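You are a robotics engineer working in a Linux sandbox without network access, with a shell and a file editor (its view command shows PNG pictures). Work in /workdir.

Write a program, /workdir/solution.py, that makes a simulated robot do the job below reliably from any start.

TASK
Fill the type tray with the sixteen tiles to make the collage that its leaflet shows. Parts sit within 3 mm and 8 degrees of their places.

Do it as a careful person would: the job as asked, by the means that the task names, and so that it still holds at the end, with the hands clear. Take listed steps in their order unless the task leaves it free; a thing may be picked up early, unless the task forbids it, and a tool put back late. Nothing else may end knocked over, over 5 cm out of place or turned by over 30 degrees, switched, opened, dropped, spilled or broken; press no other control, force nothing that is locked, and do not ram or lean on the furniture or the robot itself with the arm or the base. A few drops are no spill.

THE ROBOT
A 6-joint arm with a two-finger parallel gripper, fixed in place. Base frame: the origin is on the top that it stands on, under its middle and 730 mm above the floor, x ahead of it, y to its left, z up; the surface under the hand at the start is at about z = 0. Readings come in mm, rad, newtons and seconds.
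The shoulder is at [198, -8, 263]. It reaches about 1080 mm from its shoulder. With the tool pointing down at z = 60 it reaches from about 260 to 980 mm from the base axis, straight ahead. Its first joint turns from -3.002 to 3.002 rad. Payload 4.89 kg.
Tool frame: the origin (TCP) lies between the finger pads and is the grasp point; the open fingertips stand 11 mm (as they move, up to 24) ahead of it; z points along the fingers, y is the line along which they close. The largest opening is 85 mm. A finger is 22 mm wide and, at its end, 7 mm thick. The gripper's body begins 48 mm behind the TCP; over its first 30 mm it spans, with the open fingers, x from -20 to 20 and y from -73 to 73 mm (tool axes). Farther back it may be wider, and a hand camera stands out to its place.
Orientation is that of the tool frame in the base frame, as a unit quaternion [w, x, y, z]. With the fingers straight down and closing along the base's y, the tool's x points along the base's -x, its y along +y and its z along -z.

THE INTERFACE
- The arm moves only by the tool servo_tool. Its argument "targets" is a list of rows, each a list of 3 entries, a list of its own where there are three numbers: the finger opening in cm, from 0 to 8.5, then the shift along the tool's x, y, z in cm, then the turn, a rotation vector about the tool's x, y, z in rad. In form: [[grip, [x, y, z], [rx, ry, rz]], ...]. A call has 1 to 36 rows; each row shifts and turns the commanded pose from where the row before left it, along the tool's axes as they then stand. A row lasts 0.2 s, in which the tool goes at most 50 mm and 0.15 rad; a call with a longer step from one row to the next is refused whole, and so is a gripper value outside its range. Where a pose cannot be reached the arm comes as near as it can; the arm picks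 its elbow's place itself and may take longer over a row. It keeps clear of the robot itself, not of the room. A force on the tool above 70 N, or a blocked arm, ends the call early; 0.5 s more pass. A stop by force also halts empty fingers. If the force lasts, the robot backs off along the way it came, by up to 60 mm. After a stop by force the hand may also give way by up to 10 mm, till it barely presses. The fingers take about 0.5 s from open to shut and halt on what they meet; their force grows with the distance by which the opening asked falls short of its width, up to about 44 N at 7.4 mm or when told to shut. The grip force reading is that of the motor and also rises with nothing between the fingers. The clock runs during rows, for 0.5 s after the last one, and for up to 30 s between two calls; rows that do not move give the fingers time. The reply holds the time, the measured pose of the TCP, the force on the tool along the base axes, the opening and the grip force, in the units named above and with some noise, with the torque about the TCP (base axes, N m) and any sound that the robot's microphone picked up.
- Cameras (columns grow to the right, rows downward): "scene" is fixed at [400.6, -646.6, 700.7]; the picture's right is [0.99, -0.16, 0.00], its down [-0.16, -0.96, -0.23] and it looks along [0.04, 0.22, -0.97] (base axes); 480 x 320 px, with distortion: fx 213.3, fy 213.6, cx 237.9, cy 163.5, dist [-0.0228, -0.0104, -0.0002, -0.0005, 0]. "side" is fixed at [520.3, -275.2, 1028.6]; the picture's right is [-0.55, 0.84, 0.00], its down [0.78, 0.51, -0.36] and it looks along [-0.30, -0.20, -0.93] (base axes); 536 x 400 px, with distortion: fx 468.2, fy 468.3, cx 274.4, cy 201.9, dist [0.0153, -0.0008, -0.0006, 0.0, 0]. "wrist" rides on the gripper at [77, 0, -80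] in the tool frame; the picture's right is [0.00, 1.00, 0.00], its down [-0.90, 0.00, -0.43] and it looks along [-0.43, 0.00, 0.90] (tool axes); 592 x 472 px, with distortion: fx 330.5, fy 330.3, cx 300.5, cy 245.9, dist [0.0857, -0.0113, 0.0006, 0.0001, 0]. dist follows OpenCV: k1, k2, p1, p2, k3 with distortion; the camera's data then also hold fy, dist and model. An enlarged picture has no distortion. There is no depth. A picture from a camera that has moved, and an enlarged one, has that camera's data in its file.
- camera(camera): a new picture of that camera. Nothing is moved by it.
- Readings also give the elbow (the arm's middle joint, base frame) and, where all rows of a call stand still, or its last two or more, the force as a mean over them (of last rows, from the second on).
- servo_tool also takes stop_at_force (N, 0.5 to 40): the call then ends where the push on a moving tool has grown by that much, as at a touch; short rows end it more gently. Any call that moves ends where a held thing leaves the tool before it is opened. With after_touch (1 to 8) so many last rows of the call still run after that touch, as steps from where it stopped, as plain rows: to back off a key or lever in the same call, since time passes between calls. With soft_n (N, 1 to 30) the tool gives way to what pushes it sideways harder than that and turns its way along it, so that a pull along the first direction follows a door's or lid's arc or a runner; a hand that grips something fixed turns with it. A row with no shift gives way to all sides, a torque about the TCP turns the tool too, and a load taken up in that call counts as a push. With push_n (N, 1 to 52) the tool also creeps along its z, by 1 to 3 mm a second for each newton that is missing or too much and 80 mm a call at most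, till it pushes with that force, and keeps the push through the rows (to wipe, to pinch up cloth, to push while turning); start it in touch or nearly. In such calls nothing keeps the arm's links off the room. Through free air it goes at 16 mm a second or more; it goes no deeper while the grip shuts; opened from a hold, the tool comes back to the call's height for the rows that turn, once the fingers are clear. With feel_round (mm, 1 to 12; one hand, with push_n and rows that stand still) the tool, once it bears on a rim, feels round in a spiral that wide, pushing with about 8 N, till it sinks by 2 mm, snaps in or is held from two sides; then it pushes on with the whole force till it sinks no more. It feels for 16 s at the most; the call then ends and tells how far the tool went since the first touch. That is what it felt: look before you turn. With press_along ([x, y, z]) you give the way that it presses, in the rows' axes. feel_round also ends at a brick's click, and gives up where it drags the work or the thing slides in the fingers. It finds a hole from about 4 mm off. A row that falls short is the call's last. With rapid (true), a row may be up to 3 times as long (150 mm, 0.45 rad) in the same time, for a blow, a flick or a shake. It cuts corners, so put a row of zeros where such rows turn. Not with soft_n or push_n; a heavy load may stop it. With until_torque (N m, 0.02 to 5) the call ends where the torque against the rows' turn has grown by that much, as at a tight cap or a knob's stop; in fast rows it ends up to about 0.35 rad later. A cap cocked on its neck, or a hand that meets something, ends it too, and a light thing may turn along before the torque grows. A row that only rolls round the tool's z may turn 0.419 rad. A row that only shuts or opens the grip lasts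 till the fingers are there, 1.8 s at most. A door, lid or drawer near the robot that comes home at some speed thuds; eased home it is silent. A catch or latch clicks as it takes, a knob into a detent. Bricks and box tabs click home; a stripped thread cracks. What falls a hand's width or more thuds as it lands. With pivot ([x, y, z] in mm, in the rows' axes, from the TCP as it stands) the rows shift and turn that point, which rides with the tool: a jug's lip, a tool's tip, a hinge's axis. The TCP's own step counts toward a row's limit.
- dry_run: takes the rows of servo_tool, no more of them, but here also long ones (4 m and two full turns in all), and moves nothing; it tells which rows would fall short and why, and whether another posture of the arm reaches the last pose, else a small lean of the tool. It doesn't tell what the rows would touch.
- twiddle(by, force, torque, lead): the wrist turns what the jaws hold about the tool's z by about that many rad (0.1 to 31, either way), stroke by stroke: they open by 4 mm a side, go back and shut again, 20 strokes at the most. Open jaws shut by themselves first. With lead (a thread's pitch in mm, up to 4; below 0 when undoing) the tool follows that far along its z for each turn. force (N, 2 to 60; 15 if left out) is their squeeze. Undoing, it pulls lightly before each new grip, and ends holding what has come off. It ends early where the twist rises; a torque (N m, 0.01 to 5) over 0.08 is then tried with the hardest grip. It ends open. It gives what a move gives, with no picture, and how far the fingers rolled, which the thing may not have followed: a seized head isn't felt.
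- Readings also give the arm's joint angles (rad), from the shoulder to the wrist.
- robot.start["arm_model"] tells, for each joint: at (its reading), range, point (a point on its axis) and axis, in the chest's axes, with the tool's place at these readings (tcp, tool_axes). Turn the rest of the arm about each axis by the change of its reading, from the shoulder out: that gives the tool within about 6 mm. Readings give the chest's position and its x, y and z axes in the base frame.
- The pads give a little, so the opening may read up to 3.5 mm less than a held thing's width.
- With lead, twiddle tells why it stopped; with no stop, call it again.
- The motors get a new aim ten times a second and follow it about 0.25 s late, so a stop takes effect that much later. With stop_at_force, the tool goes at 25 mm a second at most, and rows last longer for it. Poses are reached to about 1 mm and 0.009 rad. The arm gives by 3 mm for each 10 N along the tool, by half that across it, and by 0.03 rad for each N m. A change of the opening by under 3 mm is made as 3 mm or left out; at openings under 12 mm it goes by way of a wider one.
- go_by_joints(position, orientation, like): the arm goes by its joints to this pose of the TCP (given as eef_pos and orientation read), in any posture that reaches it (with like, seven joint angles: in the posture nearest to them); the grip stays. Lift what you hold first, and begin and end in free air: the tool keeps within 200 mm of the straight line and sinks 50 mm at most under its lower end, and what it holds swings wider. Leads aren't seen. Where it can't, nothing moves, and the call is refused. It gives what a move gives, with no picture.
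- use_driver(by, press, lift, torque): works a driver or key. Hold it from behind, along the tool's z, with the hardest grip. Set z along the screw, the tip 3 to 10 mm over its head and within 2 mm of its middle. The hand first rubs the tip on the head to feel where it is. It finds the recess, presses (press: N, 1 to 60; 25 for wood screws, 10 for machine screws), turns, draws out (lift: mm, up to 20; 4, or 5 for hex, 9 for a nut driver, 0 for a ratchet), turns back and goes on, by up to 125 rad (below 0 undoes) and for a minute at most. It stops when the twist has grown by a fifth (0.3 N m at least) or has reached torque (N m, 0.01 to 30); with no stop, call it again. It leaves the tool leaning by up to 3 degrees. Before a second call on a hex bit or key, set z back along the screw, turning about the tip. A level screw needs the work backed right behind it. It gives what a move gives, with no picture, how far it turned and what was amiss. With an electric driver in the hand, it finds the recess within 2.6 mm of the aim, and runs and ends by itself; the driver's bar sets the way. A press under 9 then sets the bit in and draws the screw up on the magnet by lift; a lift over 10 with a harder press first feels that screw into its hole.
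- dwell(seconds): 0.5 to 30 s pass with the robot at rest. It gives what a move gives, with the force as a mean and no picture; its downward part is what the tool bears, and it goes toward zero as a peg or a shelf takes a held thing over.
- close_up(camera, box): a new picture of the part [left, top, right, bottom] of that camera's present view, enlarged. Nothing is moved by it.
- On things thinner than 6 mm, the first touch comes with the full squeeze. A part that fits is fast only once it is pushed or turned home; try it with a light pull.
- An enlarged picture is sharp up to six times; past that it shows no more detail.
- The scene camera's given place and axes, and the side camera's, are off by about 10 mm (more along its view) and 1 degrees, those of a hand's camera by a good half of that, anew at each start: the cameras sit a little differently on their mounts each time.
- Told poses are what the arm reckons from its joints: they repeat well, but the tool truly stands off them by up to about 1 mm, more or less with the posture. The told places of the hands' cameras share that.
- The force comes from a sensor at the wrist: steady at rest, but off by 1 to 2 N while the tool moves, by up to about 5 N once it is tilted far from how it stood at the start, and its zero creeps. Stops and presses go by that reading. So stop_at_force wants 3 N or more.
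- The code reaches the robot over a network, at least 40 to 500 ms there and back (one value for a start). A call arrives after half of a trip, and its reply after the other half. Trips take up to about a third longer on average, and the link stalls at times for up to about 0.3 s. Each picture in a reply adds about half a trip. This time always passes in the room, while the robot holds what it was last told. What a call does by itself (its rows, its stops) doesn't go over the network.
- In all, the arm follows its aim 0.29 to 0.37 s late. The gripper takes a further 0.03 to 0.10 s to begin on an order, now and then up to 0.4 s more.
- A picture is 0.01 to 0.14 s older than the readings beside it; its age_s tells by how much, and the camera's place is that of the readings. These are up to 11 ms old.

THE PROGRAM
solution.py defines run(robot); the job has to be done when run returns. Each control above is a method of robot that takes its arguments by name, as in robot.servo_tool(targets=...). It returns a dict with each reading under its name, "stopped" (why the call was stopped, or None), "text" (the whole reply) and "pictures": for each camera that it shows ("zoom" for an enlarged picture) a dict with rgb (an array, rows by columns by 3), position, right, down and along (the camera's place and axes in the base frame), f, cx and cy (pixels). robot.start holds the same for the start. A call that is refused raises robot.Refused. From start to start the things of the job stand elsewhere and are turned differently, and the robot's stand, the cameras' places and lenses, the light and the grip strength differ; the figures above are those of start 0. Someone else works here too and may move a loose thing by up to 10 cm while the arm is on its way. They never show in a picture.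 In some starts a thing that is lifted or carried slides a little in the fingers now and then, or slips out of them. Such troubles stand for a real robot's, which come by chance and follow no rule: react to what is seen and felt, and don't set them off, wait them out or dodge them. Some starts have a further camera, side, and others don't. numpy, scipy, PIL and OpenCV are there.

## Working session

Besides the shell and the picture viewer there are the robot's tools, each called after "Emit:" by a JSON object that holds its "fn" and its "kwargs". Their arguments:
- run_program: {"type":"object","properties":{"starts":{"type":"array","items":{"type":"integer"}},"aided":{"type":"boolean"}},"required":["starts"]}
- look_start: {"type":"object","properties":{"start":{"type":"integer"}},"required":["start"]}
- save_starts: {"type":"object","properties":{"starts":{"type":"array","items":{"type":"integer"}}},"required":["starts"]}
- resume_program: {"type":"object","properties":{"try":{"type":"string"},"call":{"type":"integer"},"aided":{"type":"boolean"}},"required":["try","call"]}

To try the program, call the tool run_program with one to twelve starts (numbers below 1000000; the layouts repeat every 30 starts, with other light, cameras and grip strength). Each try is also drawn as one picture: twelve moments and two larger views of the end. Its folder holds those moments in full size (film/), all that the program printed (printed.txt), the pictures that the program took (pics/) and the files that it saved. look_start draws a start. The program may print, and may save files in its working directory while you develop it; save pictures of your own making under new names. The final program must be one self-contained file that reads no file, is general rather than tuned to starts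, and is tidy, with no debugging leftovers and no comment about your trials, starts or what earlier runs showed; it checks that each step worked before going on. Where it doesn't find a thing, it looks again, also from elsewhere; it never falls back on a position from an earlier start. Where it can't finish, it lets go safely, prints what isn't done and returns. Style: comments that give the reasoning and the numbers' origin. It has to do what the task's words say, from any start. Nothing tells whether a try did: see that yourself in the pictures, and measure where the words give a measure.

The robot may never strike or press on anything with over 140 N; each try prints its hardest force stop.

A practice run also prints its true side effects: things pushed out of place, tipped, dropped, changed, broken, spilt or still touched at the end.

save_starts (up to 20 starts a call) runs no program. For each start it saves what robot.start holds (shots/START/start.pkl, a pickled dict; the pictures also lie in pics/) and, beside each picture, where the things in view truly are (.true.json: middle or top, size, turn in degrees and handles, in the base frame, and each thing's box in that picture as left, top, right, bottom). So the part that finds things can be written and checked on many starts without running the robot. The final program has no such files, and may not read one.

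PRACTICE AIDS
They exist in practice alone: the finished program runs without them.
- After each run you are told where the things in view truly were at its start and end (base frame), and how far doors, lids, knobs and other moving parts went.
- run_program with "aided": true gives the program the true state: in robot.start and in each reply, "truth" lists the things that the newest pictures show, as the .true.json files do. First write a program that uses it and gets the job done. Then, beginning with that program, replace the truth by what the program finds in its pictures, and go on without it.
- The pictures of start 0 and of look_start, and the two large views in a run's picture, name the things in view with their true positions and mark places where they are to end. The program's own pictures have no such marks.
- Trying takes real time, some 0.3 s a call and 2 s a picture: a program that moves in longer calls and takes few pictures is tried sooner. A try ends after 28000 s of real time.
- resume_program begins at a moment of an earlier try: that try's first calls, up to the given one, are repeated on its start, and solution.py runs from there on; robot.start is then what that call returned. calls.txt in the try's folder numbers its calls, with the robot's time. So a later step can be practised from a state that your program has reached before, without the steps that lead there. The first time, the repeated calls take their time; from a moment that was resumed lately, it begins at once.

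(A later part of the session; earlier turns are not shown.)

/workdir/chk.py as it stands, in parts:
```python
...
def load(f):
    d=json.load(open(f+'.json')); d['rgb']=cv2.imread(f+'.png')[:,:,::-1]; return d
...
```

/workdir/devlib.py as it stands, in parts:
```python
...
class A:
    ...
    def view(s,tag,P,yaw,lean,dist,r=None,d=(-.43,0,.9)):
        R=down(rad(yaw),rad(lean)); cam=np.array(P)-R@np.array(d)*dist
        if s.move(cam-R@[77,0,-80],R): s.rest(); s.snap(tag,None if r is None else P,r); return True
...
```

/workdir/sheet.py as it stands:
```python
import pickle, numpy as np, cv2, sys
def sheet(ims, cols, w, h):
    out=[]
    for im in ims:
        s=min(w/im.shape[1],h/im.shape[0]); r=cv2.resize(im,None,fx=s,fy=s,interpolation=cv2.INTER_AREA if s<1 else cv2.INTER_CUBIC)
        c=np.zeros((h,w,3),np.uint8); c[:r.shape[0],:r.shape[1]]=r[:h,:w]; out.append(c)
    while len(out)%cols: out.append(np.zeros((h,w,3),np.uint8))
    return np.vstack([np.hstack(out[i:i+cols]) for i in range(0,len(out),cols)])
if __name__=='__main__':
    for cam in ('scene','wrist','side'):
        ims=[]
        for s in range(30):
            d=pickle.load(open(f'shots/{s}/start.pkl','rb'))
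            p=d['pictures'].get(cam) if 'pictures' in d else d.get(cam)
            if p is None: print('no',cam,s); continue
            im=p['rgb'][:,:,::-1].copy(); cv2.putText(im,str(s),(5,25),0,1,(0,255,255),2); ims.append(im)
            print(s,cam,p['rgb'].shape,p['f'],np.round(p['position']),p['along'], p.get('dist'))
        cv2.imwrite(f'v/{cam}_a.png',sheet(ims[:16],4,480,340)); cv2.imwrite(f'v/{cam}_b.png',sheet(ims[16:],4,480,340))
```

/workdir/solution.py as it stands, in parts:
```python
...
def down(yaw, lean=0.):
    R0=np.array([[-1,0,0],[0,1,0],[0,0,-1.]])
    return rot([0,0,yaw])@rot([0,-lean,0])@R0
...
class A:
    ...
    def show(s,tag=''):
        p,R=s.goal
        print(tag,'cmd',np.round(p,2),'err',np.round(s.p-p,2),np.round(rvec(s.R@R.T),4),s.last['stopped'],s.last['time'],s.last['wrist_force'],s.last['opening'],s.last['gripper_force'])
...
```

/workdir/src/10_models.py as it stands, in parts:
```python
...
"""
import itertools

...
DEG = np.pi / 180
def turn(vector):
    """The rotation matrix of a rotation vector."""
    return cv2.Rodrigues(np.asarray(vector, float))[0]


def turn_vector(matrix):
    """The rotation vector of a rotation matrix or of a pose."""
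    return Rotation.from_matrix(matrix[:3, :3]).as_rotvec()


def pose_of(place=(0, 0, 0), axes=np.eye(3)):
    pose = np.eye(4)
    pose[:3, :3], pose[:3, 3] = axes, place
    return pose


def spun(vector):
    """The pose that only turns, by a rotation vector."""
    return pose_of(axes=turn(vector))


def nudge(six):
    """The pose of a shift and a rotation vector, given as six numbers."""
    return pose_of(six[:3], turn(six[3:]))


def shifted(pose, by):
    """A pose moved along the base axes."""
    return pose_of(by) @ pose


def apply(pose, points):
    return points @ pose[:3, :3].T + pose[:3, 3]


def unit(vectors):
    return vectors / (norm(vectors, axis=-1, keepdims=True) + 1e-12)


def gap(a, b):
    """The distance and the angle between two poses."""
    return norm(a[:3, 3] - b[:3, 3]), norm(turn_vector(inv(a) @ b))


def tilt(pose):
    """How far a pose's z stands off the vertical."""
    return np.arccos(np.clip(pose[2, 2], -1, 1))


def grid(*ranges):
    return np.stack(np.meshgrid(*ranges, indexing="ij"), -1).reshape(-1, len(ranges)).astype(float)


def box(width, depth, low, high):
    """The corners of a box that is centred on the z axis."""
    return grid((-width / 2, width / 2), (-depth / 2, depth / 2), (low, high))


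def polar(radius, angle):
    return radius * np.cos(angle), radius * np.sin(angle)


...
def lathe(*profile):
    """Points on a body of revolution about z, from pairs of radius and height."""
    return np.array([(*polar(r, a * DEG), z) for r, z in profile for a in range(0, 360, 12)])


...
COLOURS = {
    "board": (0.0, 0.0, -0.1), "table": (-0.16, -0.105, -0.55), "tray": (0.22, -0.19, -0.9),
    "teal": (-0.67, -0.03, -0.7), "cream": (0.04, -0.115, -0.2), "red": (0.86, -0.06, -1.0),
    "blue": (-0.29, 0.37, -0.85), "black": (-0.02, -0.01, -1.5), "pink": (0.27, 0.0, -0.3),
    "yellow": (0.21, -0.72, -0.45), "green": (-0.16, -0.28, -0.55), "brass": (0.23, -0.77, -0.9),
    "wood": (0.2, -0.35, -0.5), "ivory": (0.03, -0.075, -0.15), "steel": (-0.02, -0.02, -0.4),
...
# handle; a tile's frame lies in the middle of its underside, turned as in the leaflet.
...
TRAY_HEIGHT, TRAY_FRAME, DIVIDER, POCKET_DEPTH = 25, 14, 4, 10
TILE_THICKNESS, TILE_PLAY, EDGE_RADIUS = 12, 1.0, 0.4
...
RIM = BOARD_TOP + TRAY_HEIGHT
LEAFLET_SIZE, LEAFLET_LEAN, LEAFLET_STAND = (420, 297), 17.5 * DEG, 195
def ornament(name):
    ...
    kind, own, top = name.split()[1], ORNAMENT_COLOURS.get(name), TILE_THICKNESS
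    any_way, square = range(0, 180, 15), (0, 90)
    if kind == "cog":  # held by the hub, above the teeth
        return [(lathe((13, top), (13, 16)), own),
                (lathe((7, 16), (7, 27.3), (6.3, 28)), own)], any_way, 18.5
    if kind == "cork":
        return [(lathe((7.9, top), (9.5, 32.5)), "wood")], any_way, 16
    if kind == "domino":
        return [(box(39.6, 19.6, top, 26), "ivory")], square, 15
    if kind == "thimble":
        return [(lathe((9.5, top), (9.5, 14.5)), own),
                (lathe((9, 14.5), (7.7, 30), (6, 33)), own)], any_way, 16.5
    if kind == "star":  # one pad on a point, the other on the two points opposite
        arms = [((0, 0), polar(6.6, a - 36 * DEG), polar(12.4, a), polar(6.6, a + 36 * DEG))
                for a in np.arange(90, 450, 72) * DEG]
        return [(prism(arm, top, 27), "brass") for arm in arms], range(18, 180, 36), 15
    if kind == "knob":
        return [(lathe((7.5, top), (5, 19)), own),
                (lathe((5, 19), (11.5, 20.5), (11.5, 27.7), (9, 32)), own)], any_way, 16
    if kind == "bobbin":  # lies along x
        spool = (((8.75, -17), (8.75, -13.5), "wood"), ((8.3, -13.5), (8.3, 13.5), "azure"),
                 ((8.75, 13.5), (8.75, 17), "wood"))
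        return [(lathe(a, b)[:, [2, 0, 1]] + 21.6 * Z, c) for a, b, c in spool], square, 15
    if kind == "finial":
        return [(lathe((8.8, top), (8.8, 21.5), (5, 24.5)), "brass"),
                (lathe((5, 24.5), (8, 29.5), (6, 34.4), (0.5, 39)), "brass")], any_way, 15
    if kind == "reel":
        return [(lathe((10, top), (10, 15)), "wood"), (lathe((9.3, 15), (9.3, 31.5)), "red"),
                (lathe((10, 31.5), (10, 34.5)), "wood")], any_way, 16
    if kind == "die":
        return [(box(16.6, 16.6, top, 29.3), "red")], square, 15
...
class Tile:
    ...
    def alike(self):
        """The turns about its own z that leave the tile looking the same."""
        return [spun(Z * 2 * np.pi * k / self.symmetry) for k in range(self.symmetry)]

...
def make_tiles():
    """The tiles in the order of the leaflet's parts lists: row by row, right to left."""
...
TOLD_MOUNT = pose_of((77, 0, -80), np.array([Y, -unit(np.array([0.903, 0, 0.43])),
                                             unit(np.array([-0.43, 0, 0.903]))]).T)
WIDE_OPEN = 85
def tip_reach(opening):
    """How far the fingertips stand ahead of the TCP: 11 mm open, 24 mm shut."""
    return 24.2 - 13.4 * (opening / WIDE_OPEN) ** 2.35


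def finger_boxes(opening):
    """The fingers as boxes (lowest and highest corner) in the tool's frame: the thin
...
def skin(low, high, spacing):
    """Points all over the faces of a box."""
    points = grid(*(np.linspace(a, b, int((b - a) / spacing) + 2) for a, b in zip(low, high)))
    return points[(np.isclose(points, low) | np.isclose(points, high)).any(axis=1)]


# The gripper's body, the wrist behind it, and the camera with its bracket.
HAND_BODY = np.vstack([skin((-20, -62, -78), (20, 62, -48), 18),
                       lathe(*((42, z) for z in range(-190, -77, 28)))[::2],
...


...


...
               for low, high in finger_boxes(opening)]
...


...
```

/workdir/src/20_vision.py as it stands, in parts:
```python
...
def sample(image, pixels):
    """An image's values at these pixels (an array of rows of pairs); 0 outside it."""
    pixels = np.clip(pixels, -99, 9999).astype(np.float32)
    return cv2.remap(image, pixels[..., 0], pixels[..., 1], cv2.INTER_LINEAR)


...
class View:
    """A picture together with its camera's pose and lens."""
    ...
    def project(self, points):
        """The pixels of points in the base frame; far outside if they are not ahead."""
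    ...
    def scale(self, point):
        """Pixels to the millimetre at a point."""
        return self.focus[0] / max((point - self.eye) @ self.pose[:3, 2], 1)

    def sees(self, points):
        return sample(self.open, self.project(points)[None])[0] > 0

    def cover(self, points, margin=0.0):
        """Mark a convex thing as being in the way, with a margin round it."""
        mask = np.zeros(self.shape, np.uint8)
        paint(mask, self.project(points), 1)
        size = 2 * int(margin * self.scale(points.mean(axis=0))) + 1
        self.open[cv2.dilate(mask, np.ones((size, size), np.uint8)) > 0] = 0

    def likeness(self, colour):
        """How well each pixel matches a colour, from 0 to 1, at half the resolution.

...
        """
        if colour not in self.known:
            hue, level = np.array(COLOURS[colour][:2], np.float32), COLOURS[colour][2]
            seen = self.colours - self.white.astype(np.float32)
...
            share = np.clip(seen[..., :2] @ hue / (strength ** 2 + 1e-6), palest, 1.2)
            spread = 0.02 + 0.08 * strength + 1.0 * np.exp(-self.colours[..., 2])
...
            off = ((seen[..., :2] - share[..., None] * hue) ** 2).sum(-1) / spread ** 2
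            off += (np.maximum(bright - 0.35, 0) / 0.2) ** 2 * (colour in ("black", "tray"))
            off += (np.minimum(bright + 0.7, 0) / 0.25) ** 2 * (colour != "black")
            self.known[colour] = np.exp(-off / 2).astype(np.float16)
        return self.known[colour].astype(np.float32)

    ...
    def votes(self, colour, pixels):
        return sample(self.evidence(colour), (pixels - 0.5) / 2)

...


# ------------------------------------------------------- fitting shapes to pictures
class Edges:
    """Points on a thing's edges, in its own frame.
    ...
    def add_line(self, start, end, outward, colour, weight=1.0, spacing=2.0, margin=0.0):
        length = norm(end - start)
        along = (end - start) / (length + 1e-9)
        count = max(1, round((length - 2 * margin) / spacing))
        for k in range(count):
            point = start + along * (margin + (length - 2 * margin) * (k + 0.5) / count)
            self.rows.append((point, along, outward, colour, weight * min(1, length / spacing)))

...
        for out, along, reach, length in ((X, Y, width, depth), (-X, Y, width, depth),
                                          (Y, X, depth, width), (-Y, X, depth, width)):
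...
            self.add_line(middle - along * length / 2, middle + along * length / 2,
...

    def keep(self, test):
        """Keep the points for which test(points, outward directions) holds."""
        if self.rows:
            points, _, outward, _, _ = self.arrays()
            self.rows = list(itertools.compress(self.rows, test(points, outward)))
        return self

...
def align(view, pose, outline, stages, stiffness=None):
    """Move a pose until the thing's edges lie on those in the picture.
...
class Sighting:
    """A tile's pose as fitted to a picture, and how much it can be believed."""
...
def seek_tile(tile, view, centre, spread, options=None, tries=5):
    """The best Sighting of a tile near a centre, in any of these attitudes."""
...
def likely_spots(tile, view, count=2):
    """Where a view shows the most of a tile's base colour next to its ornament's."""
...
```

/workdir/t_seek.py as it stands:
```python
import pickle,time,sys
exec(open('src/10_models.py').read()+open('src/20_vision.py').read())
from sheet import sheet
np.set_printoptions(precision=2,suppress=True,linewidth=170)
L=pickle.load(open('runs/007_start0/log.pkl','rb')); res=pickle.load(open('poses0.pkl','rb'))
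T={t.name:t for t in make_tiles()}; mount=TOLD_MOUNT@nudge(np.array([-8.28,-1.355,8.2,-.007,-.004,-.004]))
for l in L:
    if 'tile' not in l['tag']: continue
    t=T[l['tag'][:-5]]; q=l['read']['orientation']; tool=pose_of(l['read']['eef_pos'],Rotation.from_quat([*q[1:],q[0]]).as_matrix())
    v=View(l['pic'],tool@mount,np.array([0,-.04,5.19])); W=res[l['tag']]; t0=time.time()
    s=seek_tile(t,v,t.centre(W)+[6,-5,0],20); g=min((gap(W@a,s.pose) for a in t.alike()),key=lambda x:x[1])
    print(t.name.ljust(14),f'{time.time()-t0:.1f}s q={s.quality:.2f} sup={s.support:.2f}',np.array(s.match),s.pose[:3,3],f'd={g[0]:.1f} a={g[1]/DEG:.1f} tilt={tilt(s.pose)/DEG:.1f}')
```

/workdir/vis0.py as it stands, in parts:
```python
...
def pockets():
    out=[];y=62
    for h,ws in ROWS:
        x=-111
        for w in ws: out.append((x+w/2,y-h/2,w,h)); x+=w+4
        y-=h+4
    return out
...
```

View /workdir/v/a.png

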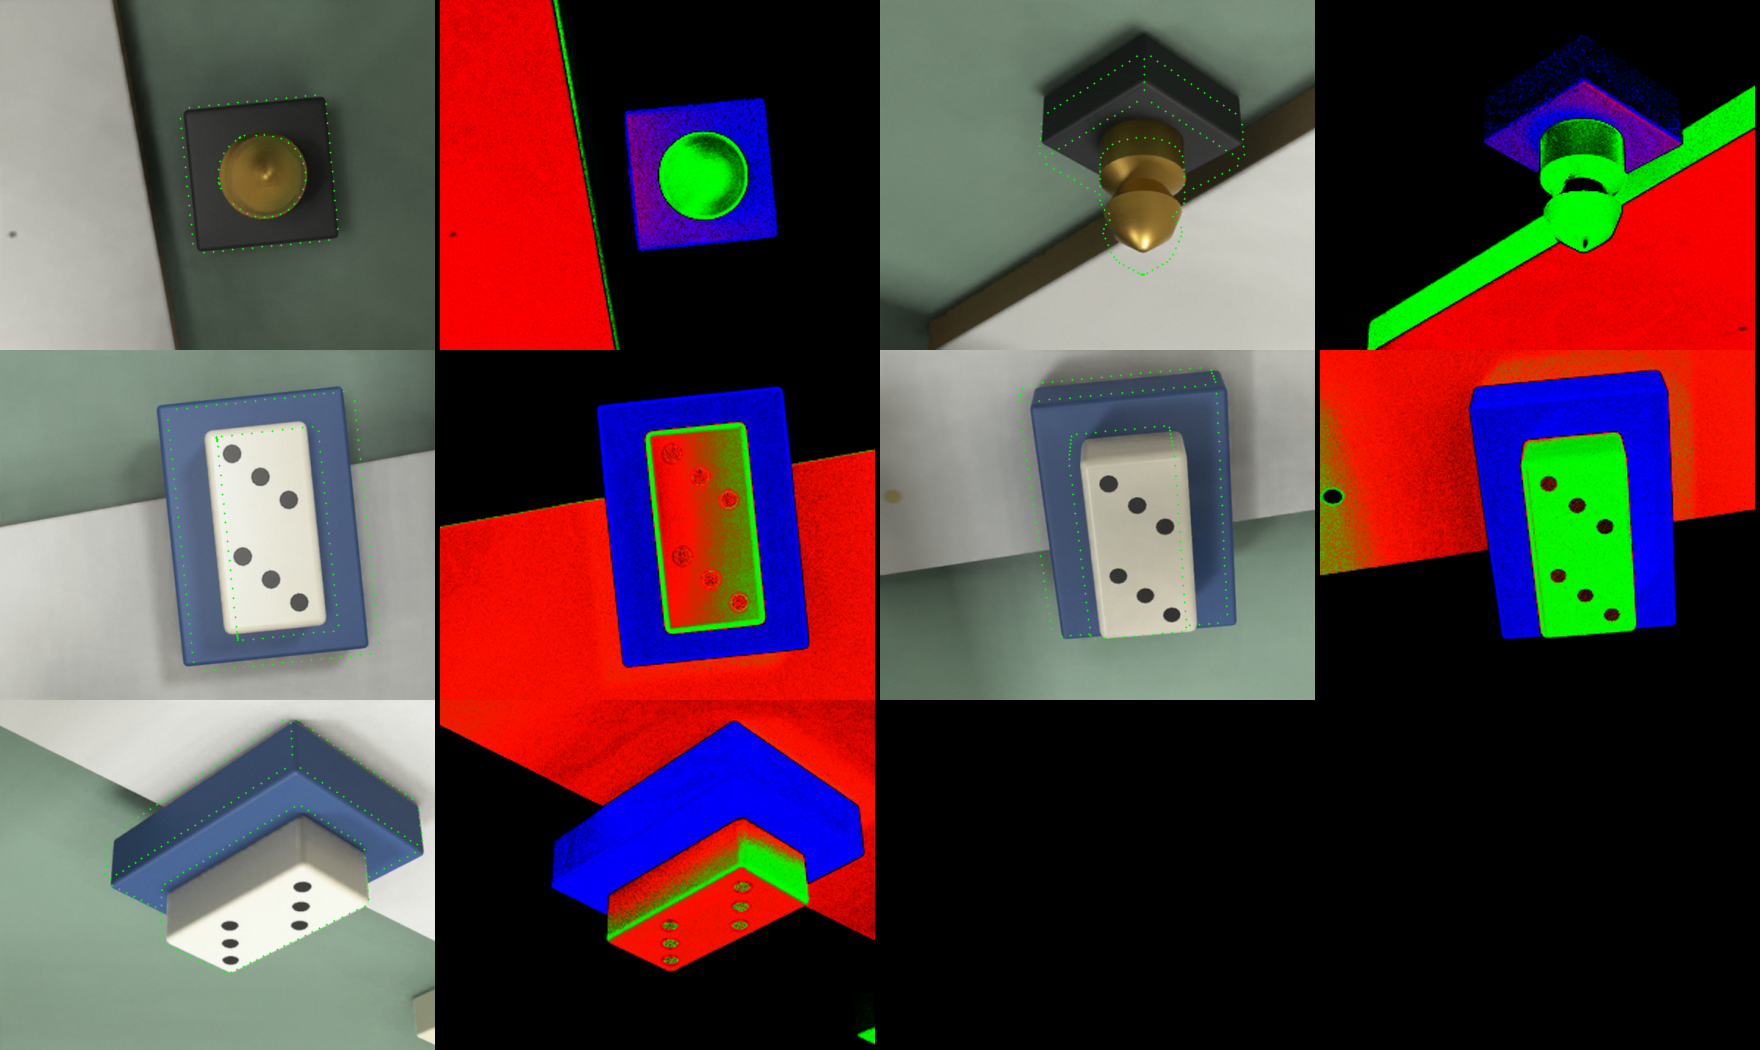

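```bash
cd /workdir && python - <<'E'
s=open('src/20_vision.py').read()
old=s[s.index("        Shade changes the brightness"):s.index("            self.known[colour] = np.exp")]
new='''        Shade changes the brightness a lot and the hue hardly; sheen brightens a colour
        and pales it. Dark pixels are noisier, and black mirrors what is beside it.
        """
        if colour not in self.known:
            hue, level = np.array(COLOURS[colour][:2], np.float32), COLOURS[colour][2]
            seen = self.colours - self.white.astype(np.float32)
            strength, bright = float(norm(hue)), seen[..., 2] - level
            palest = {"ivory": 0.0, "cream": np.clip(1.1 - 2 * bright, 0.3, 0.8)}.get(
                colour, 0.45 if strength > 0.25 else 0.8)
            share = np.clip(seen[..., :2] @ hue / (strength ** 2 + 1e-6), palest, 1.2)
            spread = 0.02 + 0.08 * strength + 1.0 * np.exp(-self.colours[..., 2])
            spread += 0.04 * (colour == "black") * (bright < 0)
            off = ((seen[..., :2] - share[..., None] * hue) ** 2).sum(-1) / spread ** 2
            off += (np.maximum(bright - 0.35, 0) / 0.2) ** 2 * (colour in ("black", "tray"))
            off += (np.minimum(bright + 0.7, 0) / 0.25) ** 2 * (colour != "black")
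'''
s=s.replace(old,new)
s=s.replace('''        return sample(self.evidence(colour), (pixels - 0.5) / 2)

''','''        return sample(self.evidence(colour), (pixels - 0.5) / 2)

    def not_green(self, points):
        """-1 where the view shows the green table at these points, else 1; 0 if unseen.
        A camera's colour cast trades red against blue and leaves this measure alone."""
        pixels = self.project(points)
        green = -sample(self.colours, (pixels - 0.5) / 2)[..., :2].mean(axis=-1)
        return np.clip((0.075 - green) / 0.04, -1, 1) * sample(self.open, pixels)

''')
open('src/20_vision.py','w').write(s)
E
cat > src/25_room.py <<'E'
# -------------------------------------------------- seeing the board, leaflet and tray


def inside(x, y, width, depth):
    """How far points lie inside a centred rectangle; below 0 outside it."""
    return np.minimum(width / 2 - np.abs(x), depth / 2 - np.abs(y))


def locate(evidence, shape, radius, around, reach, cell, angles):
    """Slide and turn a flat shape over the plane of the pose `around`.

    evidence(points) and shape(x, y) are positive on the thing and negative beside it.
    Returns the pose where they agree best, and their agreement, which is 1 at most.
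    """
    def plane(half):
        ticks = np.arange(-half, half + 1.0) * cell
        return np.meshgrid(ticks, ticks)

    half, slack = int(radius / cell), int(reach / cell)
    x, y = plane(half + slack)
    image = evidence(apply(around, np.dstack([x, y, 0 * x]))).astype(np.float32)
    x, y = plane(half)
    found = []
    for angle in np.asarray(angles) * DEG:
        cos, sin = polar(1, angle)
        weights = shape(cos * x + sin * y, cos * y - sin * x).astype(np.float32)
        _, score, _, spot = cv2.minMaxLoc(cv2.matchTemplate(image, weights, cv2.TM_CCORR))
        found.append((score / np.abs(weights).sum(), angle, spot))
    score, angle, spot = max(found)
    return around @ pose_of(np.append((np.array(spot) - slack) * cell, 0), turn(Z * angle)), score


def find_board(views, around=None):
    """The board is the large rectangle with green all round it. Its frame has x along
    it and y away from the robot. Without `around` it is sought all round the robot."""
    band = 50 if around is None else 20

    def shape(x, y):
        depth = inside(x, y, *BOARD_SIZE)
        return np.clip(depth / 4, -1, 1) * (np.abs(depth) < band)

    def evidence(points):
        return np.clip(sum(view.not_green(points) for view in views), -1, 1)

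    search = ((pose_of(Z * BOARD_TOP), 900, 10, np.arange(0, 180, 2)) if around is None else
              (around, 60, 2.5, np.arange(-4, 4.1, 0.33)))
    board, score = locate(evidence, shape, norm(BOARD_SIZE) / 2 + band, *search)
    return (board if board[:3, 1] @ board[:3, 3] > 0 else board @ spun(Z * np.pi)), score


def find_leaflet(view, board):
    """The leaflet's foot is a white strip on the green behind the board. Its frame lies
    in the middle of that foot, with y away from the board."""
    def shape(x, y):
        depth = np.minimum(LEAFLET_SIZE[0] / 2 - np.abs(x), y)
        return np.clip(depth / 3, -1, 1) * (np.abs(depth) < 15) * (y < 35)

    def evidence(points):
        return view.not_green(points) * (apply(inv(board), points)[..., 1] > BOARD_SIZE[1] / 2 + 4)

    behind = board @ pose_of((0, BOARD_SIZE[1] / 2, -BOARD_TOP))
    return locate(evidence, shape, 235, behind, 150, 2.5, np.arange(-15, 15.1, 0.5))


def white_of(view, board):
    """The colour of the board, which covers more of its outline than all that is on it."""
    spots = apply(board, grid(range(-340, 341, 10), range(-140, 141, 10), (0,)))
    colours = sample(view.colours, (view.project(spots[view.sees(spots)])[None] - 0.5) / 2)[0]
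    return np.median(colours[colours[:, 2] > np.percentile(colours[:, 2], 35)], axis=0)


def tray_edges(tiles, view, pose):
    """The tray's outline against the board, and the rims of its empty pockets."""
    eye = apply(inv(pose), view.eye)
    top, foot, rims = Edges(), Edges(), Edges()
    top.add_rectangle((0, 0, 0), *TRAY_SIZE, "tray")
    top.keep(lambda points, outward: ((points - eye) * outward).sum(axis=1) > 0)
    foot.add_rectangle(-Z * TRAY_HEIGHT, *TRAY_SIZE, "tray", weight=0.1)  # blurred by its shadow
    foot.keep(lambda points, outward: ((points - eye) * outward).sum(axis=1) < 0)
    for tile in tiles:
        if not tile.seated:
            rims.add_rectangle((*tile.pocket[:2], 0), *tile.pocket[2:], None, outward=-1)
    top.rows += foot.rows + rims.rows
    return top


def fit_tray(view, tiles, pose, stages, stiffness):
    """Fit the tray near a pose, leaving out what the tiles in it hide there."""
    clear = view.open.copy()
    for tile in tiles:
        if tile.seated:
            for points, _ in tile.parts:
                view.cover(apply(pose @ tile.seat, points), 1.0)
    fitted = align(view, pose, lambda *at: tray_edges(tiles, *at), stages, stiffness)
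    view.open = clear
    return fitted


# Stiffnesses for align: a thing that may be anywhere, and one that lies level.
FREE = (0.01, 0.01, 0.01, 3, 3, 3)
LEVEL = (0.01, 0.01, 0.3, 3e4, 3e4, 3)
TRAY_ROUGH = ((9, True), (5, True), (3, True), (2, False), (1.5, False), (1, False))
TRAY_FINE = ((1.8, False), (1.2, False), (0.8, False))


def find_tray(view, tiles, around, reach, angles):
    """Seek the tray by its brown within `reach` of a pose, at these angles to it. Only
    the pockets tell its two ways round apart, so both are fitted if both are asked for."""
    def shape(x, y):
        depth = inside(x, y, *TRAY_SIZE)
        weights = np.clip(depth / 3, -1, 1) * (np.abs(depth) < 20)
        for tile in tiles:
            px, py, width, length = tile.pocket
            weights *= ~(tile.seated & (inside(x - px, y - py, width, length) > 0))
        return weights

    rough, _ = locate(lambda points: view.votes("tray", view.project(points)), shape,
                      norm(TRAY_SIZE) / 2 + 20, around, reach, 3, angles)
    ways = [rough, rough @ spun(Z * np.pi)] if np.ptp(angles) > 170 else [rough]
    return max((fit_tray(view, tiles, way, TRAY_ROUGH, LEVEL) for way in ways), key=lambda f: f[1])


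def calibrate(sights, tray):
    """The hand camera's mount and the tray's pose that agree best with pairs of a
    tool pose and the tray's pose as the camera saw it from there."""
    corners = box(*TRAY_SIZE, 0, 0)[::2] * 0.6

    def misses(x):
        mount, pose = TOLD_MOUNT @ nudge(x[:6]), tray @ nudge(x[6:])
        # A fit is good to 0.3 mm across the line of sight and to 0.6 mm along it.
        seen = [(apply(inv(tool @ mount) @ pose, corners) - apply(sight, corners)) / (0.3, 0.3, 0.6)
                for tool, sight in sights]
        return np.concatenate([np.ravel(seen), x[:6] / (8, 8, 8, 0.01, 0.01, 0.01),
                               [(pose[2, 3] - RIM) / 0.4], pose[2, :2] / 0.002])

    fit = least_squares(misses, np.zeros(12), loss="soft_l1", x_scale=[1, 1, 1, .01, .01, .01] * 2)
    return TOLD_MOUNT @ nudge(fit.x[:6]), tray @ nudge(fit.x[6:])


# ------------------------------------------------------------- what is in the way


class Solid:
    """A convex thing in the base frame."""

    def __init__(self, points):
        self.points = points
        self.low, self.high = points.min(axis=0), points.max(axis=0)
        self.planes = np.unique(ConvexHull(points).equations.round(3), axis=0)

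    def distance(self, points):
        """The distance of points from the farthest face; below 0 inside."""
        return (points @ self.planes[:, :3].T + self.planes[:, 3]).max(axis=1)


def clearance(balls, solids, enough=20.0):
    """The least room, up to `enough`, between balls (x, y, z, radius) and solids."""
    centres, reach = balls[:, :3], balls[:, 3:] + enough
    low, high = centres - reach, centres + reach
    lowest, highest = low.min(axis=0), high.max(axis=0)
    for solid in solids:
        if (lowest < solid.high).all() and (highest > solid.low).all():
            near = ((low < solid.high) & (high > solid.low)).all(axis=1)
            if near.any():
                enough = min(enough, (solid.distance(centres[near]) - balls[near, 3]).min())
    return enough


def slab(height):
    """All that lies below a height."""
    return Solid(box(4000, 4000, -500, height))


class Room:
    """Where the board, the leaflet, the tray and the tiles are thought to be."""

    def __init__(self):
        self.board = self.leaflet = self.tray = None
        self.tiles = make_tiles()

    def move_tray(self, pose):
        self.tray = pose
        for tile in self.tiles:
            if tile.seated:
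                tile.pose = pose @ tile.seat

    def tall_things(self):
        """The robot's foot plate and the leaflet on its stand: they also hide things."""
        things = [skin((-150, -217, 0), (148, 217, 100), 60)]
        if self.leaflet is not None:
            width, length = LEAFLET_SIZE
            top = polar(length, np.pi / 2 - LEAFLET_LEAN)
            side = [share * np.array(top) for share in np.linspace(0, 1, 6)] + [(LEAFLET_STAND, 0)]
            things.append(apply(self.leaflet, np.array(
                [(x, y, z) for x in np.linspace(-width / 2, width / 2, 8) for y, z in side])))
        return things

    def solids(self, without=None):
        """Everything that the hand must keep off, but for one tile."""
        shapes = self.tall_things() + [apply(self.board, box(*BOARD_SIZE, -BOARD_TOP, 0))]
        # The table ends at walls, behind the board and past its far end.
        length, depth = np.array(BOARD_SIZE) / 2 + WALL_GAP
        far = np.sign(self.board[:3, 0] @ self.board[:3, 3])
        for offset in (Y * (depth + 1000), X * far * (length + 1000)):
            shapes.append(apply(self.board, box(2000, 2000, 0, 2000) + offset))
        if self.tray is not None:
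            shapes.append(apply(self.tray, box(*TRAY_SIZE, -TRAY_HEIGHT, 0)))
            handle = box(*HANDLE_SIZE, -TRAY_HEIGHT, -6) - Y * (TRAY_SIZE[1] + HANDLE_SIZE[1]) / 2
            shapes.append(apply(self.tray, handle))
        for tile in self.tiles:
            if tile is not without and tile.pose is not None:
                shapes += [apply(tile.pose, points) for points, _ in tile.parts]
        return [slab(0)] + [Solid(points) for points in shapes]

    def levels(self, point):
        """The heights at which a tile can rest there; both, within 4 mm of an edge."""
        on_board = inside(*apply(inv(self.board), point)[:2], *BOARD_SIZE)
        on_tray = inside(*apply(inv(self.tray), point)[:2], *TRAY_SIZE)
        return [level for level, there in ((0, on_board < 4), (BOARD_TOP, on_board > -4 > on_tray - 8),
                                           (RIM - POCKET_DEPTH, on_tray > 0), (RIM, on_tray > 0)) if there]

    def settle(self, tile, pose, eye):
        """One picture tells a tile's distance only to 4 per cent, so slide it along the
        line of sight onto what it rests on. Lying on an edge tilts it by 11 degrees or more."""
        centre = tile.centre(pose)
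        if tilt(pose) < 7 * DEG:
            axes = turn(np.cross(pose[:3, 2], Z)) @ pose[:3, :3]
            pose = pose_of(centre - axes @ tile.middle, axes)
            foot = pose[:3, 3]
        else:
            foot = min(apply(pose, tile.points), key=lambda point: point[2])
        sight = centre - eye
        share = min(((level - foot[2]) / sight[2] for level in self.levels(foot)), key=abs)
        return shifted(pose, sight * share) if abs(share) < 0.045 else pose

    def free_spots(self, tile):
        """A few places on the board where a tile would have the most room, in easy reach."""
        others = [Solid(apply(self.tray, box(*TRAY_SIZE, -TRAY_HEIGHT, 0)))] + [
            Solid(apply(other.pose, other.points)) for other in self.tiles
            if other is not tile and other.pose is not None]
        spots = apply(self.board, grid(range(-320, 321, 16), range(-116, 101, 12), (0,)))
        room = np.min([solid.distance(spots + Z * 6) for solid in others], axis=0)
        score = np.minimum(room, 100) - 0.2 * np.maximum(np.abs(norm(spots, axis=1) - 580) - 130, 0)
        chosen = []
        for k in np.argsort(-score):
            if room[k] > tile.radius + 8 and all(norm(spots[k] - spot) > 90 for spot in chosen):
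                chosen.append(spots[k])
        return chosen[:4]


E
python - <<'E'
s=open('/workdir/src/20_vision.py').read()
old=s[s.index("    def add_rectangle"):s.index("    def keep(")]
new='''    def add_rectangle(self, centre, width, depth, colour, outward=1, weight=1.0):
        for out, along, reach, length in ((X, Y, width, depth), (-X, Y, width, depth),
                                          (Y, X, depth, width), (-Y, X, depth, width)):
            middle = centre + out * reach / 2
            self.add_line(middle - along * length / 2, middle + along * length / 2,
                          out * outward, colour, weight, spacing=4, margin=2)

'''
s=s.replace(old,new); open('/workdir/src/20_vision.py','w').write(s)
s=open('/workdir/src/10_models.py').read()
s=s.replace("TRAY_SIZE = (250, 152)\n","TRAY_SIZE, HANDLE_SIZE = (250, 152), (54, 19)\n")
s=s.replace("BOARD_SIZE, BOARD_TOP = (738, 327), 12","BOARD_SIZE, BOARD_TOP, WALL_GAP = (738, 327), 12, 215")
s=s.replace('"ivory")], (90,), 15','"ivory")], square, 15').replace("for a, b, c in spool], (90,), 15","for a, b, c in spool], square, 15")
old=s[s.index("# The gripper's body, the wrist"):]
new='''# The gripper's body, the wrist behind it, and the camera with its bracket.
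HAND_BODY = np.vstack([skin((-20, -62, -78), (20, 62, -48), 18),
                       lathe(*((42, z) for z in range(-190, -77, 28)))[::2],
                       skin((40, -24, -118), (100, 24, -66), 18)])


def balls(points, radius):
    return np.column_stack([points, np.full(len(points), radius)])


def hand_balls(opening):
    """Balls all over the hand, in the tool's frame. Where they lie far apart or the
    shape is unsure, their radius makes up for it."""
    fingers = [balls(skin(low, high, 4), 0) if high[2] > -12 else balls(skin(low, high, 12), 3)
               for low, high in finger_boxes(opening)]
    return np.vstack([*fingers, balls(HAND_BODY, 8)])


def moved(pose, some_balls):
    return np.column_stack([apply(pose, some_balls[:, :3]), some_balls[:, 3]])


'''
s=s.replace(old,new); open('/workdir/src/10_models.py','w').write(s)
E
cat > t_board.py <<'E'
import pickle,time,glob,json
exec(''.join(open(f).read() for f in sorted(glob.glob('src/[12]*.py'))))
np.set_printoptions(precision=1,suppress=True,linewidth=170)
for s in range(30):
    d=pickle.load(open(f'shots/{s}/start.pkl','rb')); out=[]
    for cams in (('scene',),('side',),('scene','side')):
        b,sc=find_board([View(d['pictures'][c]) for c in cams]); out.append(f'{b[:2,3]} {np.arctan2(b[1,0],b[0,0])/DEG:.0f} {sc:.2f}')
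    print(s,' | '.join(out))
E
time python t_board.py; python t_seek.py | awk '{print}' | grep -E "finial|domino|cork|die|knob"
```

```text
0 [ 310. -460.] -90 0.69 | [ 300. -450.] -90 0.68 | [ 300. -460.] -90 0.68
1 [ 540. -100.] -46 0.72 | [ 540. -110.] -44 0.74 | [ 540. -100.] -44 0.73
2 [ 320. -470.] -90 0.64 | [ 300. -450.] -92 0.69 | [ 310. -460.] -90 0.63
3 [ 310. -460.] -90 0.67 | [ 310. -450.] -90 0.66 | [ 310. -460.] -90 0.70
4 [ 300. -440.] -92 0.66 | [ 300. -460.] -90 0.68 | [ 300. -460.] -90 0.67
5 [ 250. -460.] -88 0.58 | [ 260. -460.] -90 0.52 | [ 250. -460.] -88 0.56
6 [ 300. -470.] -90 0.64 | [ 300. -450.] -90 0.64 | [ 300. -460.] -90 0.64
7 [ 540. -110.] -44 0.71 | [ 540. -120.] -46 0.70 | [ 540. -120.] -46 0.72
8 [ 310. -460.] -90 0.76 | [ 310. -430.] -90 0.75 | [ 310. -450.] -90 0.71
9 [ 300. -450.] -90 0.73 | [ 310. -460.] -90 0.67 | [ 310. -450.] -90 0.74
10 [ 300. -450.] -90 0.68 | [ 300. -440.] -90 0.51 | [ 300. -450.] -90 0.64
11 [ 300. -440.] -90 0.72 | [ 300. -440.] -90 0.70 | [ 300. -440.] -90 0.72
12 [ 300. -450.] -90 0.64 | [ 300. -450.] -90 0.74 | [ 300. -450.] -90 0.71
13 [ 300. -440.] -90 0.63 | [ 300. -450.] -90 0.66 | [ 300. -450.] -90 0.65
14 [ 320. -470.] -88 0.70 | [ 300. -460.] -88 0.70 | [ 310. -470.] -90 0.69
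15 [ 290. -480.] -88 0.59 | [ 300. -430.] -90 0.62 | [ 300. -470.] -90 0.56
16 [ 310. -440.] -92 0.62 | [ 300. -440.] -92 0.51 | [ 310. -440.] -92 0.62
17 [ 320. -460.] -90 0.71 | [ 300. -450.] -90 0.74 | [ 310. -450.] -90 0.72
18 [ 300. -460.] -90 0.68 | [ 310. -470.] -90 0.57 | [ 300. -460.] -90 0.64
19 [ 290. -450.] -88 0.57 | [ 300. -460.] -90 0.66 | [ 300. -450.] -90 0.62
20 [ 310. -450.] -90 0.59 | [ 300. -460.] -90 0.67 | [ 300. -450.] -90 0.65
21 [ 310. -450.] -92 0.55 | [ 290. -440.] -90 0.51 | [ 290. -450.] -90 0.51
22 [ 310. -460.] -90 0.63 | [ 310. -450.] -90 0.70 | [ 310. -460.] -90 0.68
23 [ 310. -380.] -90 0.60 | [ 300. -400.] -90 0.58 | [ 300. -390.] -90 0.55
24 [ 300. -480.] -90 0.67 | [ 310. -470.] -90 0.70 | [ 310. -470.] -90 0.71
25 [ 290. -450.] -90 0.63 | [ 320. -440.] -90 0.63 | [ 300. -450.] -90 0.60
26 [ 530. -110.] -46 0.70 | [ 530. -100.] -46 0.69 | [ 530. -110.] -46 0.70
27 [ 300. -450.] -88 0.61 | [ 290. -440.] -90 0.63 | [ 300. -450.] -90 0.64
28 [ 310. -470.] -90 0.57 | [ 310. -450.] -90 0.71 | [ 310. -450.] -90 0.67
29 [ 300. -460.] -90 0.66 | [ 310. -460.] -90 0.61 | [ 300. -460.] -90 0.67
cream cork     0.5s q=0.96 sup=0.98 [0.94 0.97] [ 115.22 -429.75    0.55] d=1.1 a=0.2 tilt=0.3
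cream cork     0.7s q=0.78 sup=0.85 [0.84 0.93] [ 115.03 -430.13    0.63] d=1.0 a=0.6 tilt=0.7
red domino     0.6s q=0.90 sup=0.93 [0.94 0.85] [ 328.53 -770.62   11.4 ] d=1.7 a=0.2 tilt=0.5
red domino     0.6s q=0.67 sup=0.79 [0.93 0.52] [ 328.85 -770.45   11.42] d=1.9 a=0.3 tilt=0.4
red domino     0.6s q=0.56 sup=0.63 [0.96 0.59] [ 329.06 -771.7    11.49] d=2.4 a=0.7 tilt=0.4
red domino     0.6s q=0.46 sup=0.56 [0.92 0.48] [ 326.68 -769.18   13.54] d=4.0 a=0.8 tilt=0.3
pink knob      0.3s q=0.84 sup=0.87 [0.93 0.87] [ 468.52 -719.35   11.6 ] d=0.7 a=0.5 tilt=0.2
pink knob      0.3s q=0.72 sup=0.78 [0.9  0.69] [ 468.13 -719.43   12.15] d=0.7 a=0.3 tilt=0.4
pink knob      0.3s q=0.67 sup=0.72 [0.9 0.7] [ 468.73 -719.58   11.97] d=0.4 a=0.4 tilt=0.7
pink knob      0.3s q=0.62 sup=0.66 [0.9  0.71] [ 466.57 -718.91   12.82] d=2.5 a=1.2 tilt=1.0
black finial   0.4s q=0.75 sup=0.87 [0.74 0.79] [264.81 -53.98  -0.76] d=5.3 a=3.8 tilt=3.4
black finial   0.4s q=0.45 sup=0.61 [0.56 0.72] [265.97 -53.78   0.65] d=4.2 a=1.6 tilt=1.2
cream die      0.3s q=0.60 sup=0.83 [0.84 0.36] [ 448.19 -482.76   11.81] d=1.3 a=0.3 tilt=0.4
cream die      0.3s q=0.84 sup=0.89 [0.89 0.76] [ 448.35 -482.83   11.63] d=1.1 a=0.3 tilt=0.5
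cream die      0.3s q=0.75 sup=0.78 [0.92 0.75] [ 448.67 -484.26   10.49] d=0.8 a=1.1 tilt=0.6
cream die      0.3s q=0.70 sup=0.74 [0.92 0.71] [ 447.21 -482.28   11.14] d=2.1 a=4.6 tilt=4.3
blue domino    0.4s q=0.83 sup=0.95 [0.75 0.95] [ 150.   -304.86   11.82] d=2.6 a=0.2 tilt=0.1
blue domino    0.4s q=0.70 sup=0.77 [0.84 0.9 ] [ 150.09 -304.65   11.66] d=2.5 a=1.0 tilt=1.0
blue domino    0.4s q=0.62 sup=0.66 [0.89 0.8 ] [ 152.25 -303.09   13.33] d=1.4 a=2.2 tilt=1.8
yellow knob    0.3s q=0.84 sup=0.95 [0.93 0.59] [ 393.67 -266.51   12.2 ] d=0.5 a=0.2 tilt=0.0
yellow knob    0.5s q=0.84 sup=0.90 [0.92 0.69] [ 394.21 -266.73   11.85] d=0.4 a=0.2 tilt=0.3
real	0m17.951s
user	0m17.088s
sys	0m0.800s
```

```bash
cd /workdir && python - <<'E'
s=open('src/25_room.py').read()
old=s[s.index('        """The heights at which a tile can rest'):s.index("    def settle")]
new='''        """The heights at which a tile can rest there; near the board's edge, both."""
        if inside(*apply(inv(self.tray), point)[:2], *TRAY_SIZE) > 0:
            return BOARD_TOP, RIM - POCKET_DEPTH, RIM
        depth = inside(*apply(inv(self.board), point)[:2], *BOARD_SIZE)
        return (BOARD_TOP,) if depth > 4 else (0,) if depth < -4 else (0, BOARD_TOP)

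'''
s=s.replace(old,new); open('src/25_room.py','w').write(s)
E
cat > src/30_arm.py <<'E'
# ----------------------------------------------------------------------- the arm

DOWN = np.diag([-1.0, 1.0, -1.0])  # the tool pointing down
JOINTS = [0, 1, 3, 4, 5, 6]  # of the seven that are told, the third never turns
ROW_SHIFT, ROW_TURN, ROWS = 36, 0.125, 36  # a row may go 50 mm and 0.15 rad; 36 to a call


def between(start, end, step):
    """Poses from one pose to another on a straight line, `step` apart at most."""
    distance, angle = gap(start, end)
    count = int(max(distance / step, angle / ROW_TURN)) + 1
    vector = turn_vector(inv(start) @ end)
    return [pose_of(start[:3, 3] + share * (end - start)[:3, 3], start[:3, :3] @ turn(share * vector))
            for share in np.arange(1, count + 1) / count]


class Arm:
    """The robot's readings, its kinematics and its moves."""

    def __init__(self, robot):
        self.robot = robot
        model, chest = robot.start["arm_model"], np.array(robot.start["chest position"])
        self.rest, self.limits = np.array(model["at"])[JOINTS], np.array(model["range"])[JOINTS]
        self.points = np.array(model["point"])[JOINTS] + chest
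        self.axes = unit(np.array(model["axis"])[JOINTS])
        self.tool = pose_of(model["tcp"] + chest,
                            Rotation.from_matrix(np.transpose(model["tool_axes"])).as_matrix())
        self.asked = WIDE_OPEN
        self.read(robot.start)

    def read(self, reply):
        """Take the readings of a reply; tell whether the call ran to its end."""
        w, x, y, z = reply["orientation"]
        self.pose = pose_of(reply["eef_pos"], Rotation.from_quat([x, y, z, w]).as_matrix())
        self.joints = np.array(reply["joint angles"])[JOINTS]
        self.opening = reply["opening"]
        return not reply["stopped"]

    def forward(self, joints):
        """The tool's pose, and each joint's point and axis."""
        chain, points, axes = np.eye(4), [], []
        for point, axis, angle in zip(self.points, self.axes, joints - self.rest):
            points.append(apply(chain, point))
            axes.append(chain[:3, :3] @ axis)
            spin = turn(axis * angle)
            chain = chain @ pose_of(point - spin @ point, spin)
        return chain @ self.tool, np.array(points), np.array(axes)

    def solve(self, pose, near=None):
        """The joint angles for a pose, elbow up, or None. They keep off their limits,
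        as the model is rough, and off the stretched elbow and wrist, where moves are."""
        if near is None:
            x, y = (pose[:3, 3] - 242 * pose[:3, 2] - self.points[0])[:2]  # the wrist
            joints = np.array([np.arctan2(y, x) - 0.3, 0.5, 1.7, 2.2, 1.57, 0])
            reached, _, axes = self.forward(joints)
            joints[5] = turn_vector(pose @ inv(reached)) @ axes[5]
        else:
            joints = near.copy()
        for _ in range(25):
            reached, points, axes = self.forward(joints)
            miss = np.append((pose - reached)[:3, 3] / 300, turn_vector(pose @ inv(reached)))
            if np.abs(miss).max() < 3e-4:
                if near is None:
                    joints[5] = (joints[5] + np.pi) % (2 * np.pi) - np.pi
                spare = np.minimum(joints - self.limits[:, 0], self.limits[:, 1] - joints)
                sound = spare.min() > 0.08 and spare[2] > 0.3 and np.sin(joints[4]) > 0.25
                return joints if sound else None
            slopes = np.vstack([np.cross(axes, reached[:3, 3] - points).T / 300, axes.T])
            step = np.linalg.solve(slopes.T @ slopes + 1e-4 * np.eye(6), slopes.T @ miss)
            joints += step / max(1, np.abs(step).max() / 0.5)
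        return None

    def wrist_balls(self, joints):
        """Balls round the forearm's end and the three wrist joints."""
        tool, points, _ = self.forward(joints)
        return balls([(points[2] + 2 * points[3]) / 3, points[3], points[4], apply(tool, -242 * Z)], 66)

    def sweep(self, start, end):
        """Poses between two (pose, joints) pairs: the TCP goes straight, and the tool turns
        as the joints would turn it, which is never through the end of the wrist's roll."""
        (a, from_joints), (b, to_joints) = start, end

        def at(share):
            axes = self.forward(from_joints + share * (to_joints - from_joints))[0][:3, :3]
            return pose_of(a[:3, 3] + share * (b - a)[:3, 3], axes)

        probes = [at(share) for share in np.linspace(0, 1, 7)]
        angle = 6 * max(gap(*pair)[1] for pair in zip(probes, probes[1:]))
        count = int(max(gap(a, b)[0] / ROW_SHIFT, angle / ROW_TURN)) + 1
        return [at(k / count) for k in range(1, count)] + [b]

    def rows(self, poses):
        """Rows through these poses. They start from the measured pose, so what the last
        move fell short by doesn't add up."""
        steps = [inv(a) @ b for a, b in zip([self.pose, *poses], poses)]
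        return [[self.asked / 10, (step[:3, 3] / 10).tolist(), turn_vector(step).tolist()]
                for step in steps]

    def reaches(self, poses):
        """Ask the robot, which knows its own body, whether it can go through these poses."""
        picks = np.unique(np.linspace(0, len(poses) - 1, ROWS).round().astype(int))
        try:
            reply = self.robot.dry_run(targets=self.rows([poses[k] for k in picks]))
        except self.robot.Refused:
            return False
        return "would fall short" not in reply["text"]

    def follow(self, poses, **options):
        """Go through these poses and let the arm settle; tell whether nothing stopped it."""
        rows = self.rows([*poses, poses[-1], poses[-1]])
        return all(self.read(self.robot.servo_tool(targets=rows[k:k + ROWS], **options))
                   for k in range(0, len(rows), ROWS))

    def line(self, goal, step=12, **options):
        return self.follow(between(self.pose, goal, step), **options)

    def grip(self, opening):
        self.asked = opening
        self.follow([self.pose] * 3)


# ------------------------------------------------------------------------ grasps

PAD_DEPTH = 8  # the pads' middle lies this far behind the fingertips
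STAND_OFF = 55  # from this far back the camera sees a whole tile past the fingers


class Grasp:
    """A way to hold a tile: the tool's pose in the tile's frame.

    The jaws close along `angle` from the tile's x, on its ornament or on its base.
    `pitch` leans the tool about that line; above 0 it raises the camera.
    """

    def __init__(self, tile, angle, pitch, on_base=False):
        self.angle, self.pitch, self.on_base = angle, pitch, on_base
        closing = np.append(polar(1, angle * DEG), 0)
        lowest = 2 if on_base else tile.tip_height
        spans = tile.points[(tile.points[:, 2] > lowest) & (on_base | (tile.points[:, 2] > 12))] @ closing
        self.width = np.ptp(spans)
        # A leaning finger's lower corner, 11 mm from its middle, is kept at that height.
        cos, sin = polar(1, pitch * DEG)
        height = lowest + 11 * abs(sin) + PAD_DEPTH * max(cos, 0)
        axes = turn(Z * (angle - 90) * DEG) @ DOWN @ turn(Y * pitch * DEG)
        self.pose = (pose_of(closing * (spans.max() + spans.min()) / 2 + Z * height, axes)
                     @ pose_of(Z * (PAD_DEPTH - tip_reach(self.width))))


def grasps(tile, pitches, on_base=False):
    return [Grasp(tile, angle + flip, pitch, on_base) for angle in ((0, 90) if on_base else tile.jaw_angles)
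            for flip in (0, 180) for pitch in pitches]


def backed(tool, by):
    """A tool pose drawn back along the fingers."""
    return tool @ pose_of(-Z * by)


def lean(tool):
    """How far the tool is from pointing down."""
    return np.pi - tilt(tool)


def cheapest_first(options, extra_cost):
    """Yield options in the order of their whole cost. Each comes with a first cost;
    extra_cost(option) is slow, so it is only asked when needed. It may be infinite."""
    queue = [(cost, k, False, option) for k, (cost, option) in enumerate(options)]
    heapq.heapify(queue)
    while queue:
        cost, k, whole, option = heapq.heappop(queue)
        if whole:
            yield option
        elif (extra := extra_cost(option)) < np.inf:
            heapq.heappush(queue, (cost + extra, k, True, option))


E
cat > src/40_job.py <<'E'
# ----------------------------------------------------------------------- the job

CARRY = RIM + 40  # the lowest height to travel at: ornaments stand up to 29 mm over the rim
SURE, LIKELY = 0.55, 0.33  # Sighting qualities; a wrong tile or pose mostly stays under 0.25


class Stuck(Exception):
    """The job can't go on."""


class Robot:
    """The arm and its camera in the room: going places safely, and looking."""

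    def __init__(self, robot):
        self.robot, self.arm, self.room = robot, Arm(robot), Room()
        self.mount, self.white = TOLD_MOUNT, None
        self.lens = View(robot.start["pictures"]["wrist"])
        self.load = self.held = None  # the tile in the hand, and its pose in the tool's frame

    def body(self):
        """Balls on the hand and on what it holds, in the tool's frame."""
        if self.load is None:
            return hand_balls(self.arm.asked)
        return np.vstack([hand_balls(self.arm.opening), balls(apply(self.held, self.load.points), 0)])

    def raised(self, tool, body, height):
        return shifted(tool, Z * max(0, height - apply(tool, body[:, :3])[:, 2].min()))

    def route(self, goal):
        """Poses that lead to a goal: straight up, across and straight down, or None.

        Nothing here overhangs, so the upright legs are as free as their lower ends. Where
        the way across is blocked it leads by the board's front half, or higher up.
        """
        arm, body = self.arm, self.body()
        solids = self.room.solids(without=self.load)
        hub = apply(self.room.board, -60 * Y)

        def inward(tool):
            way = (hub - tool[:3, 3]) * (1, 1, 0)
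            return shifted(tool, unit(way) * min(norm(way), 150))

        def across(corners):
            stations = [(corners[0], arm.solve(corners[0], arm.joints))]
            stations += [(corner, arm.solve(corner)) for corner in corners[1:]]
            if any(joints is None for _, joints in stations):
                return None
            poses, joints = [], stations[0][1]
            needed = min(12, *(clearance(moved(corners[k], body), solids) - 1 for k in (0, -1)))
            for start, end in zip(stations, stations[1:]):
                for pose in arm.sweep(start, end):
                    joints = arm.solve(pose, joints)
                    if joints is None or clearance(np.vstack([moved(pose, body), arm.wrist_balls(joints)]),
                                                   solids + [slab(CARRY - 18)]) < needed:
                        return None
                    poses.append(pose)
                poses.append(end[0])  # a row of rest keeps the arm from cutting the corner
            return poses

        for height, detour in itertools.product((CARRY, CARRY + 70, 330), (False, True)):
            a, b = self.raised(arm.pose, body, height), self.raised(goal, body, height)
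            poses = across([a, inward(a), inward(b), b] if detour else [a, b])
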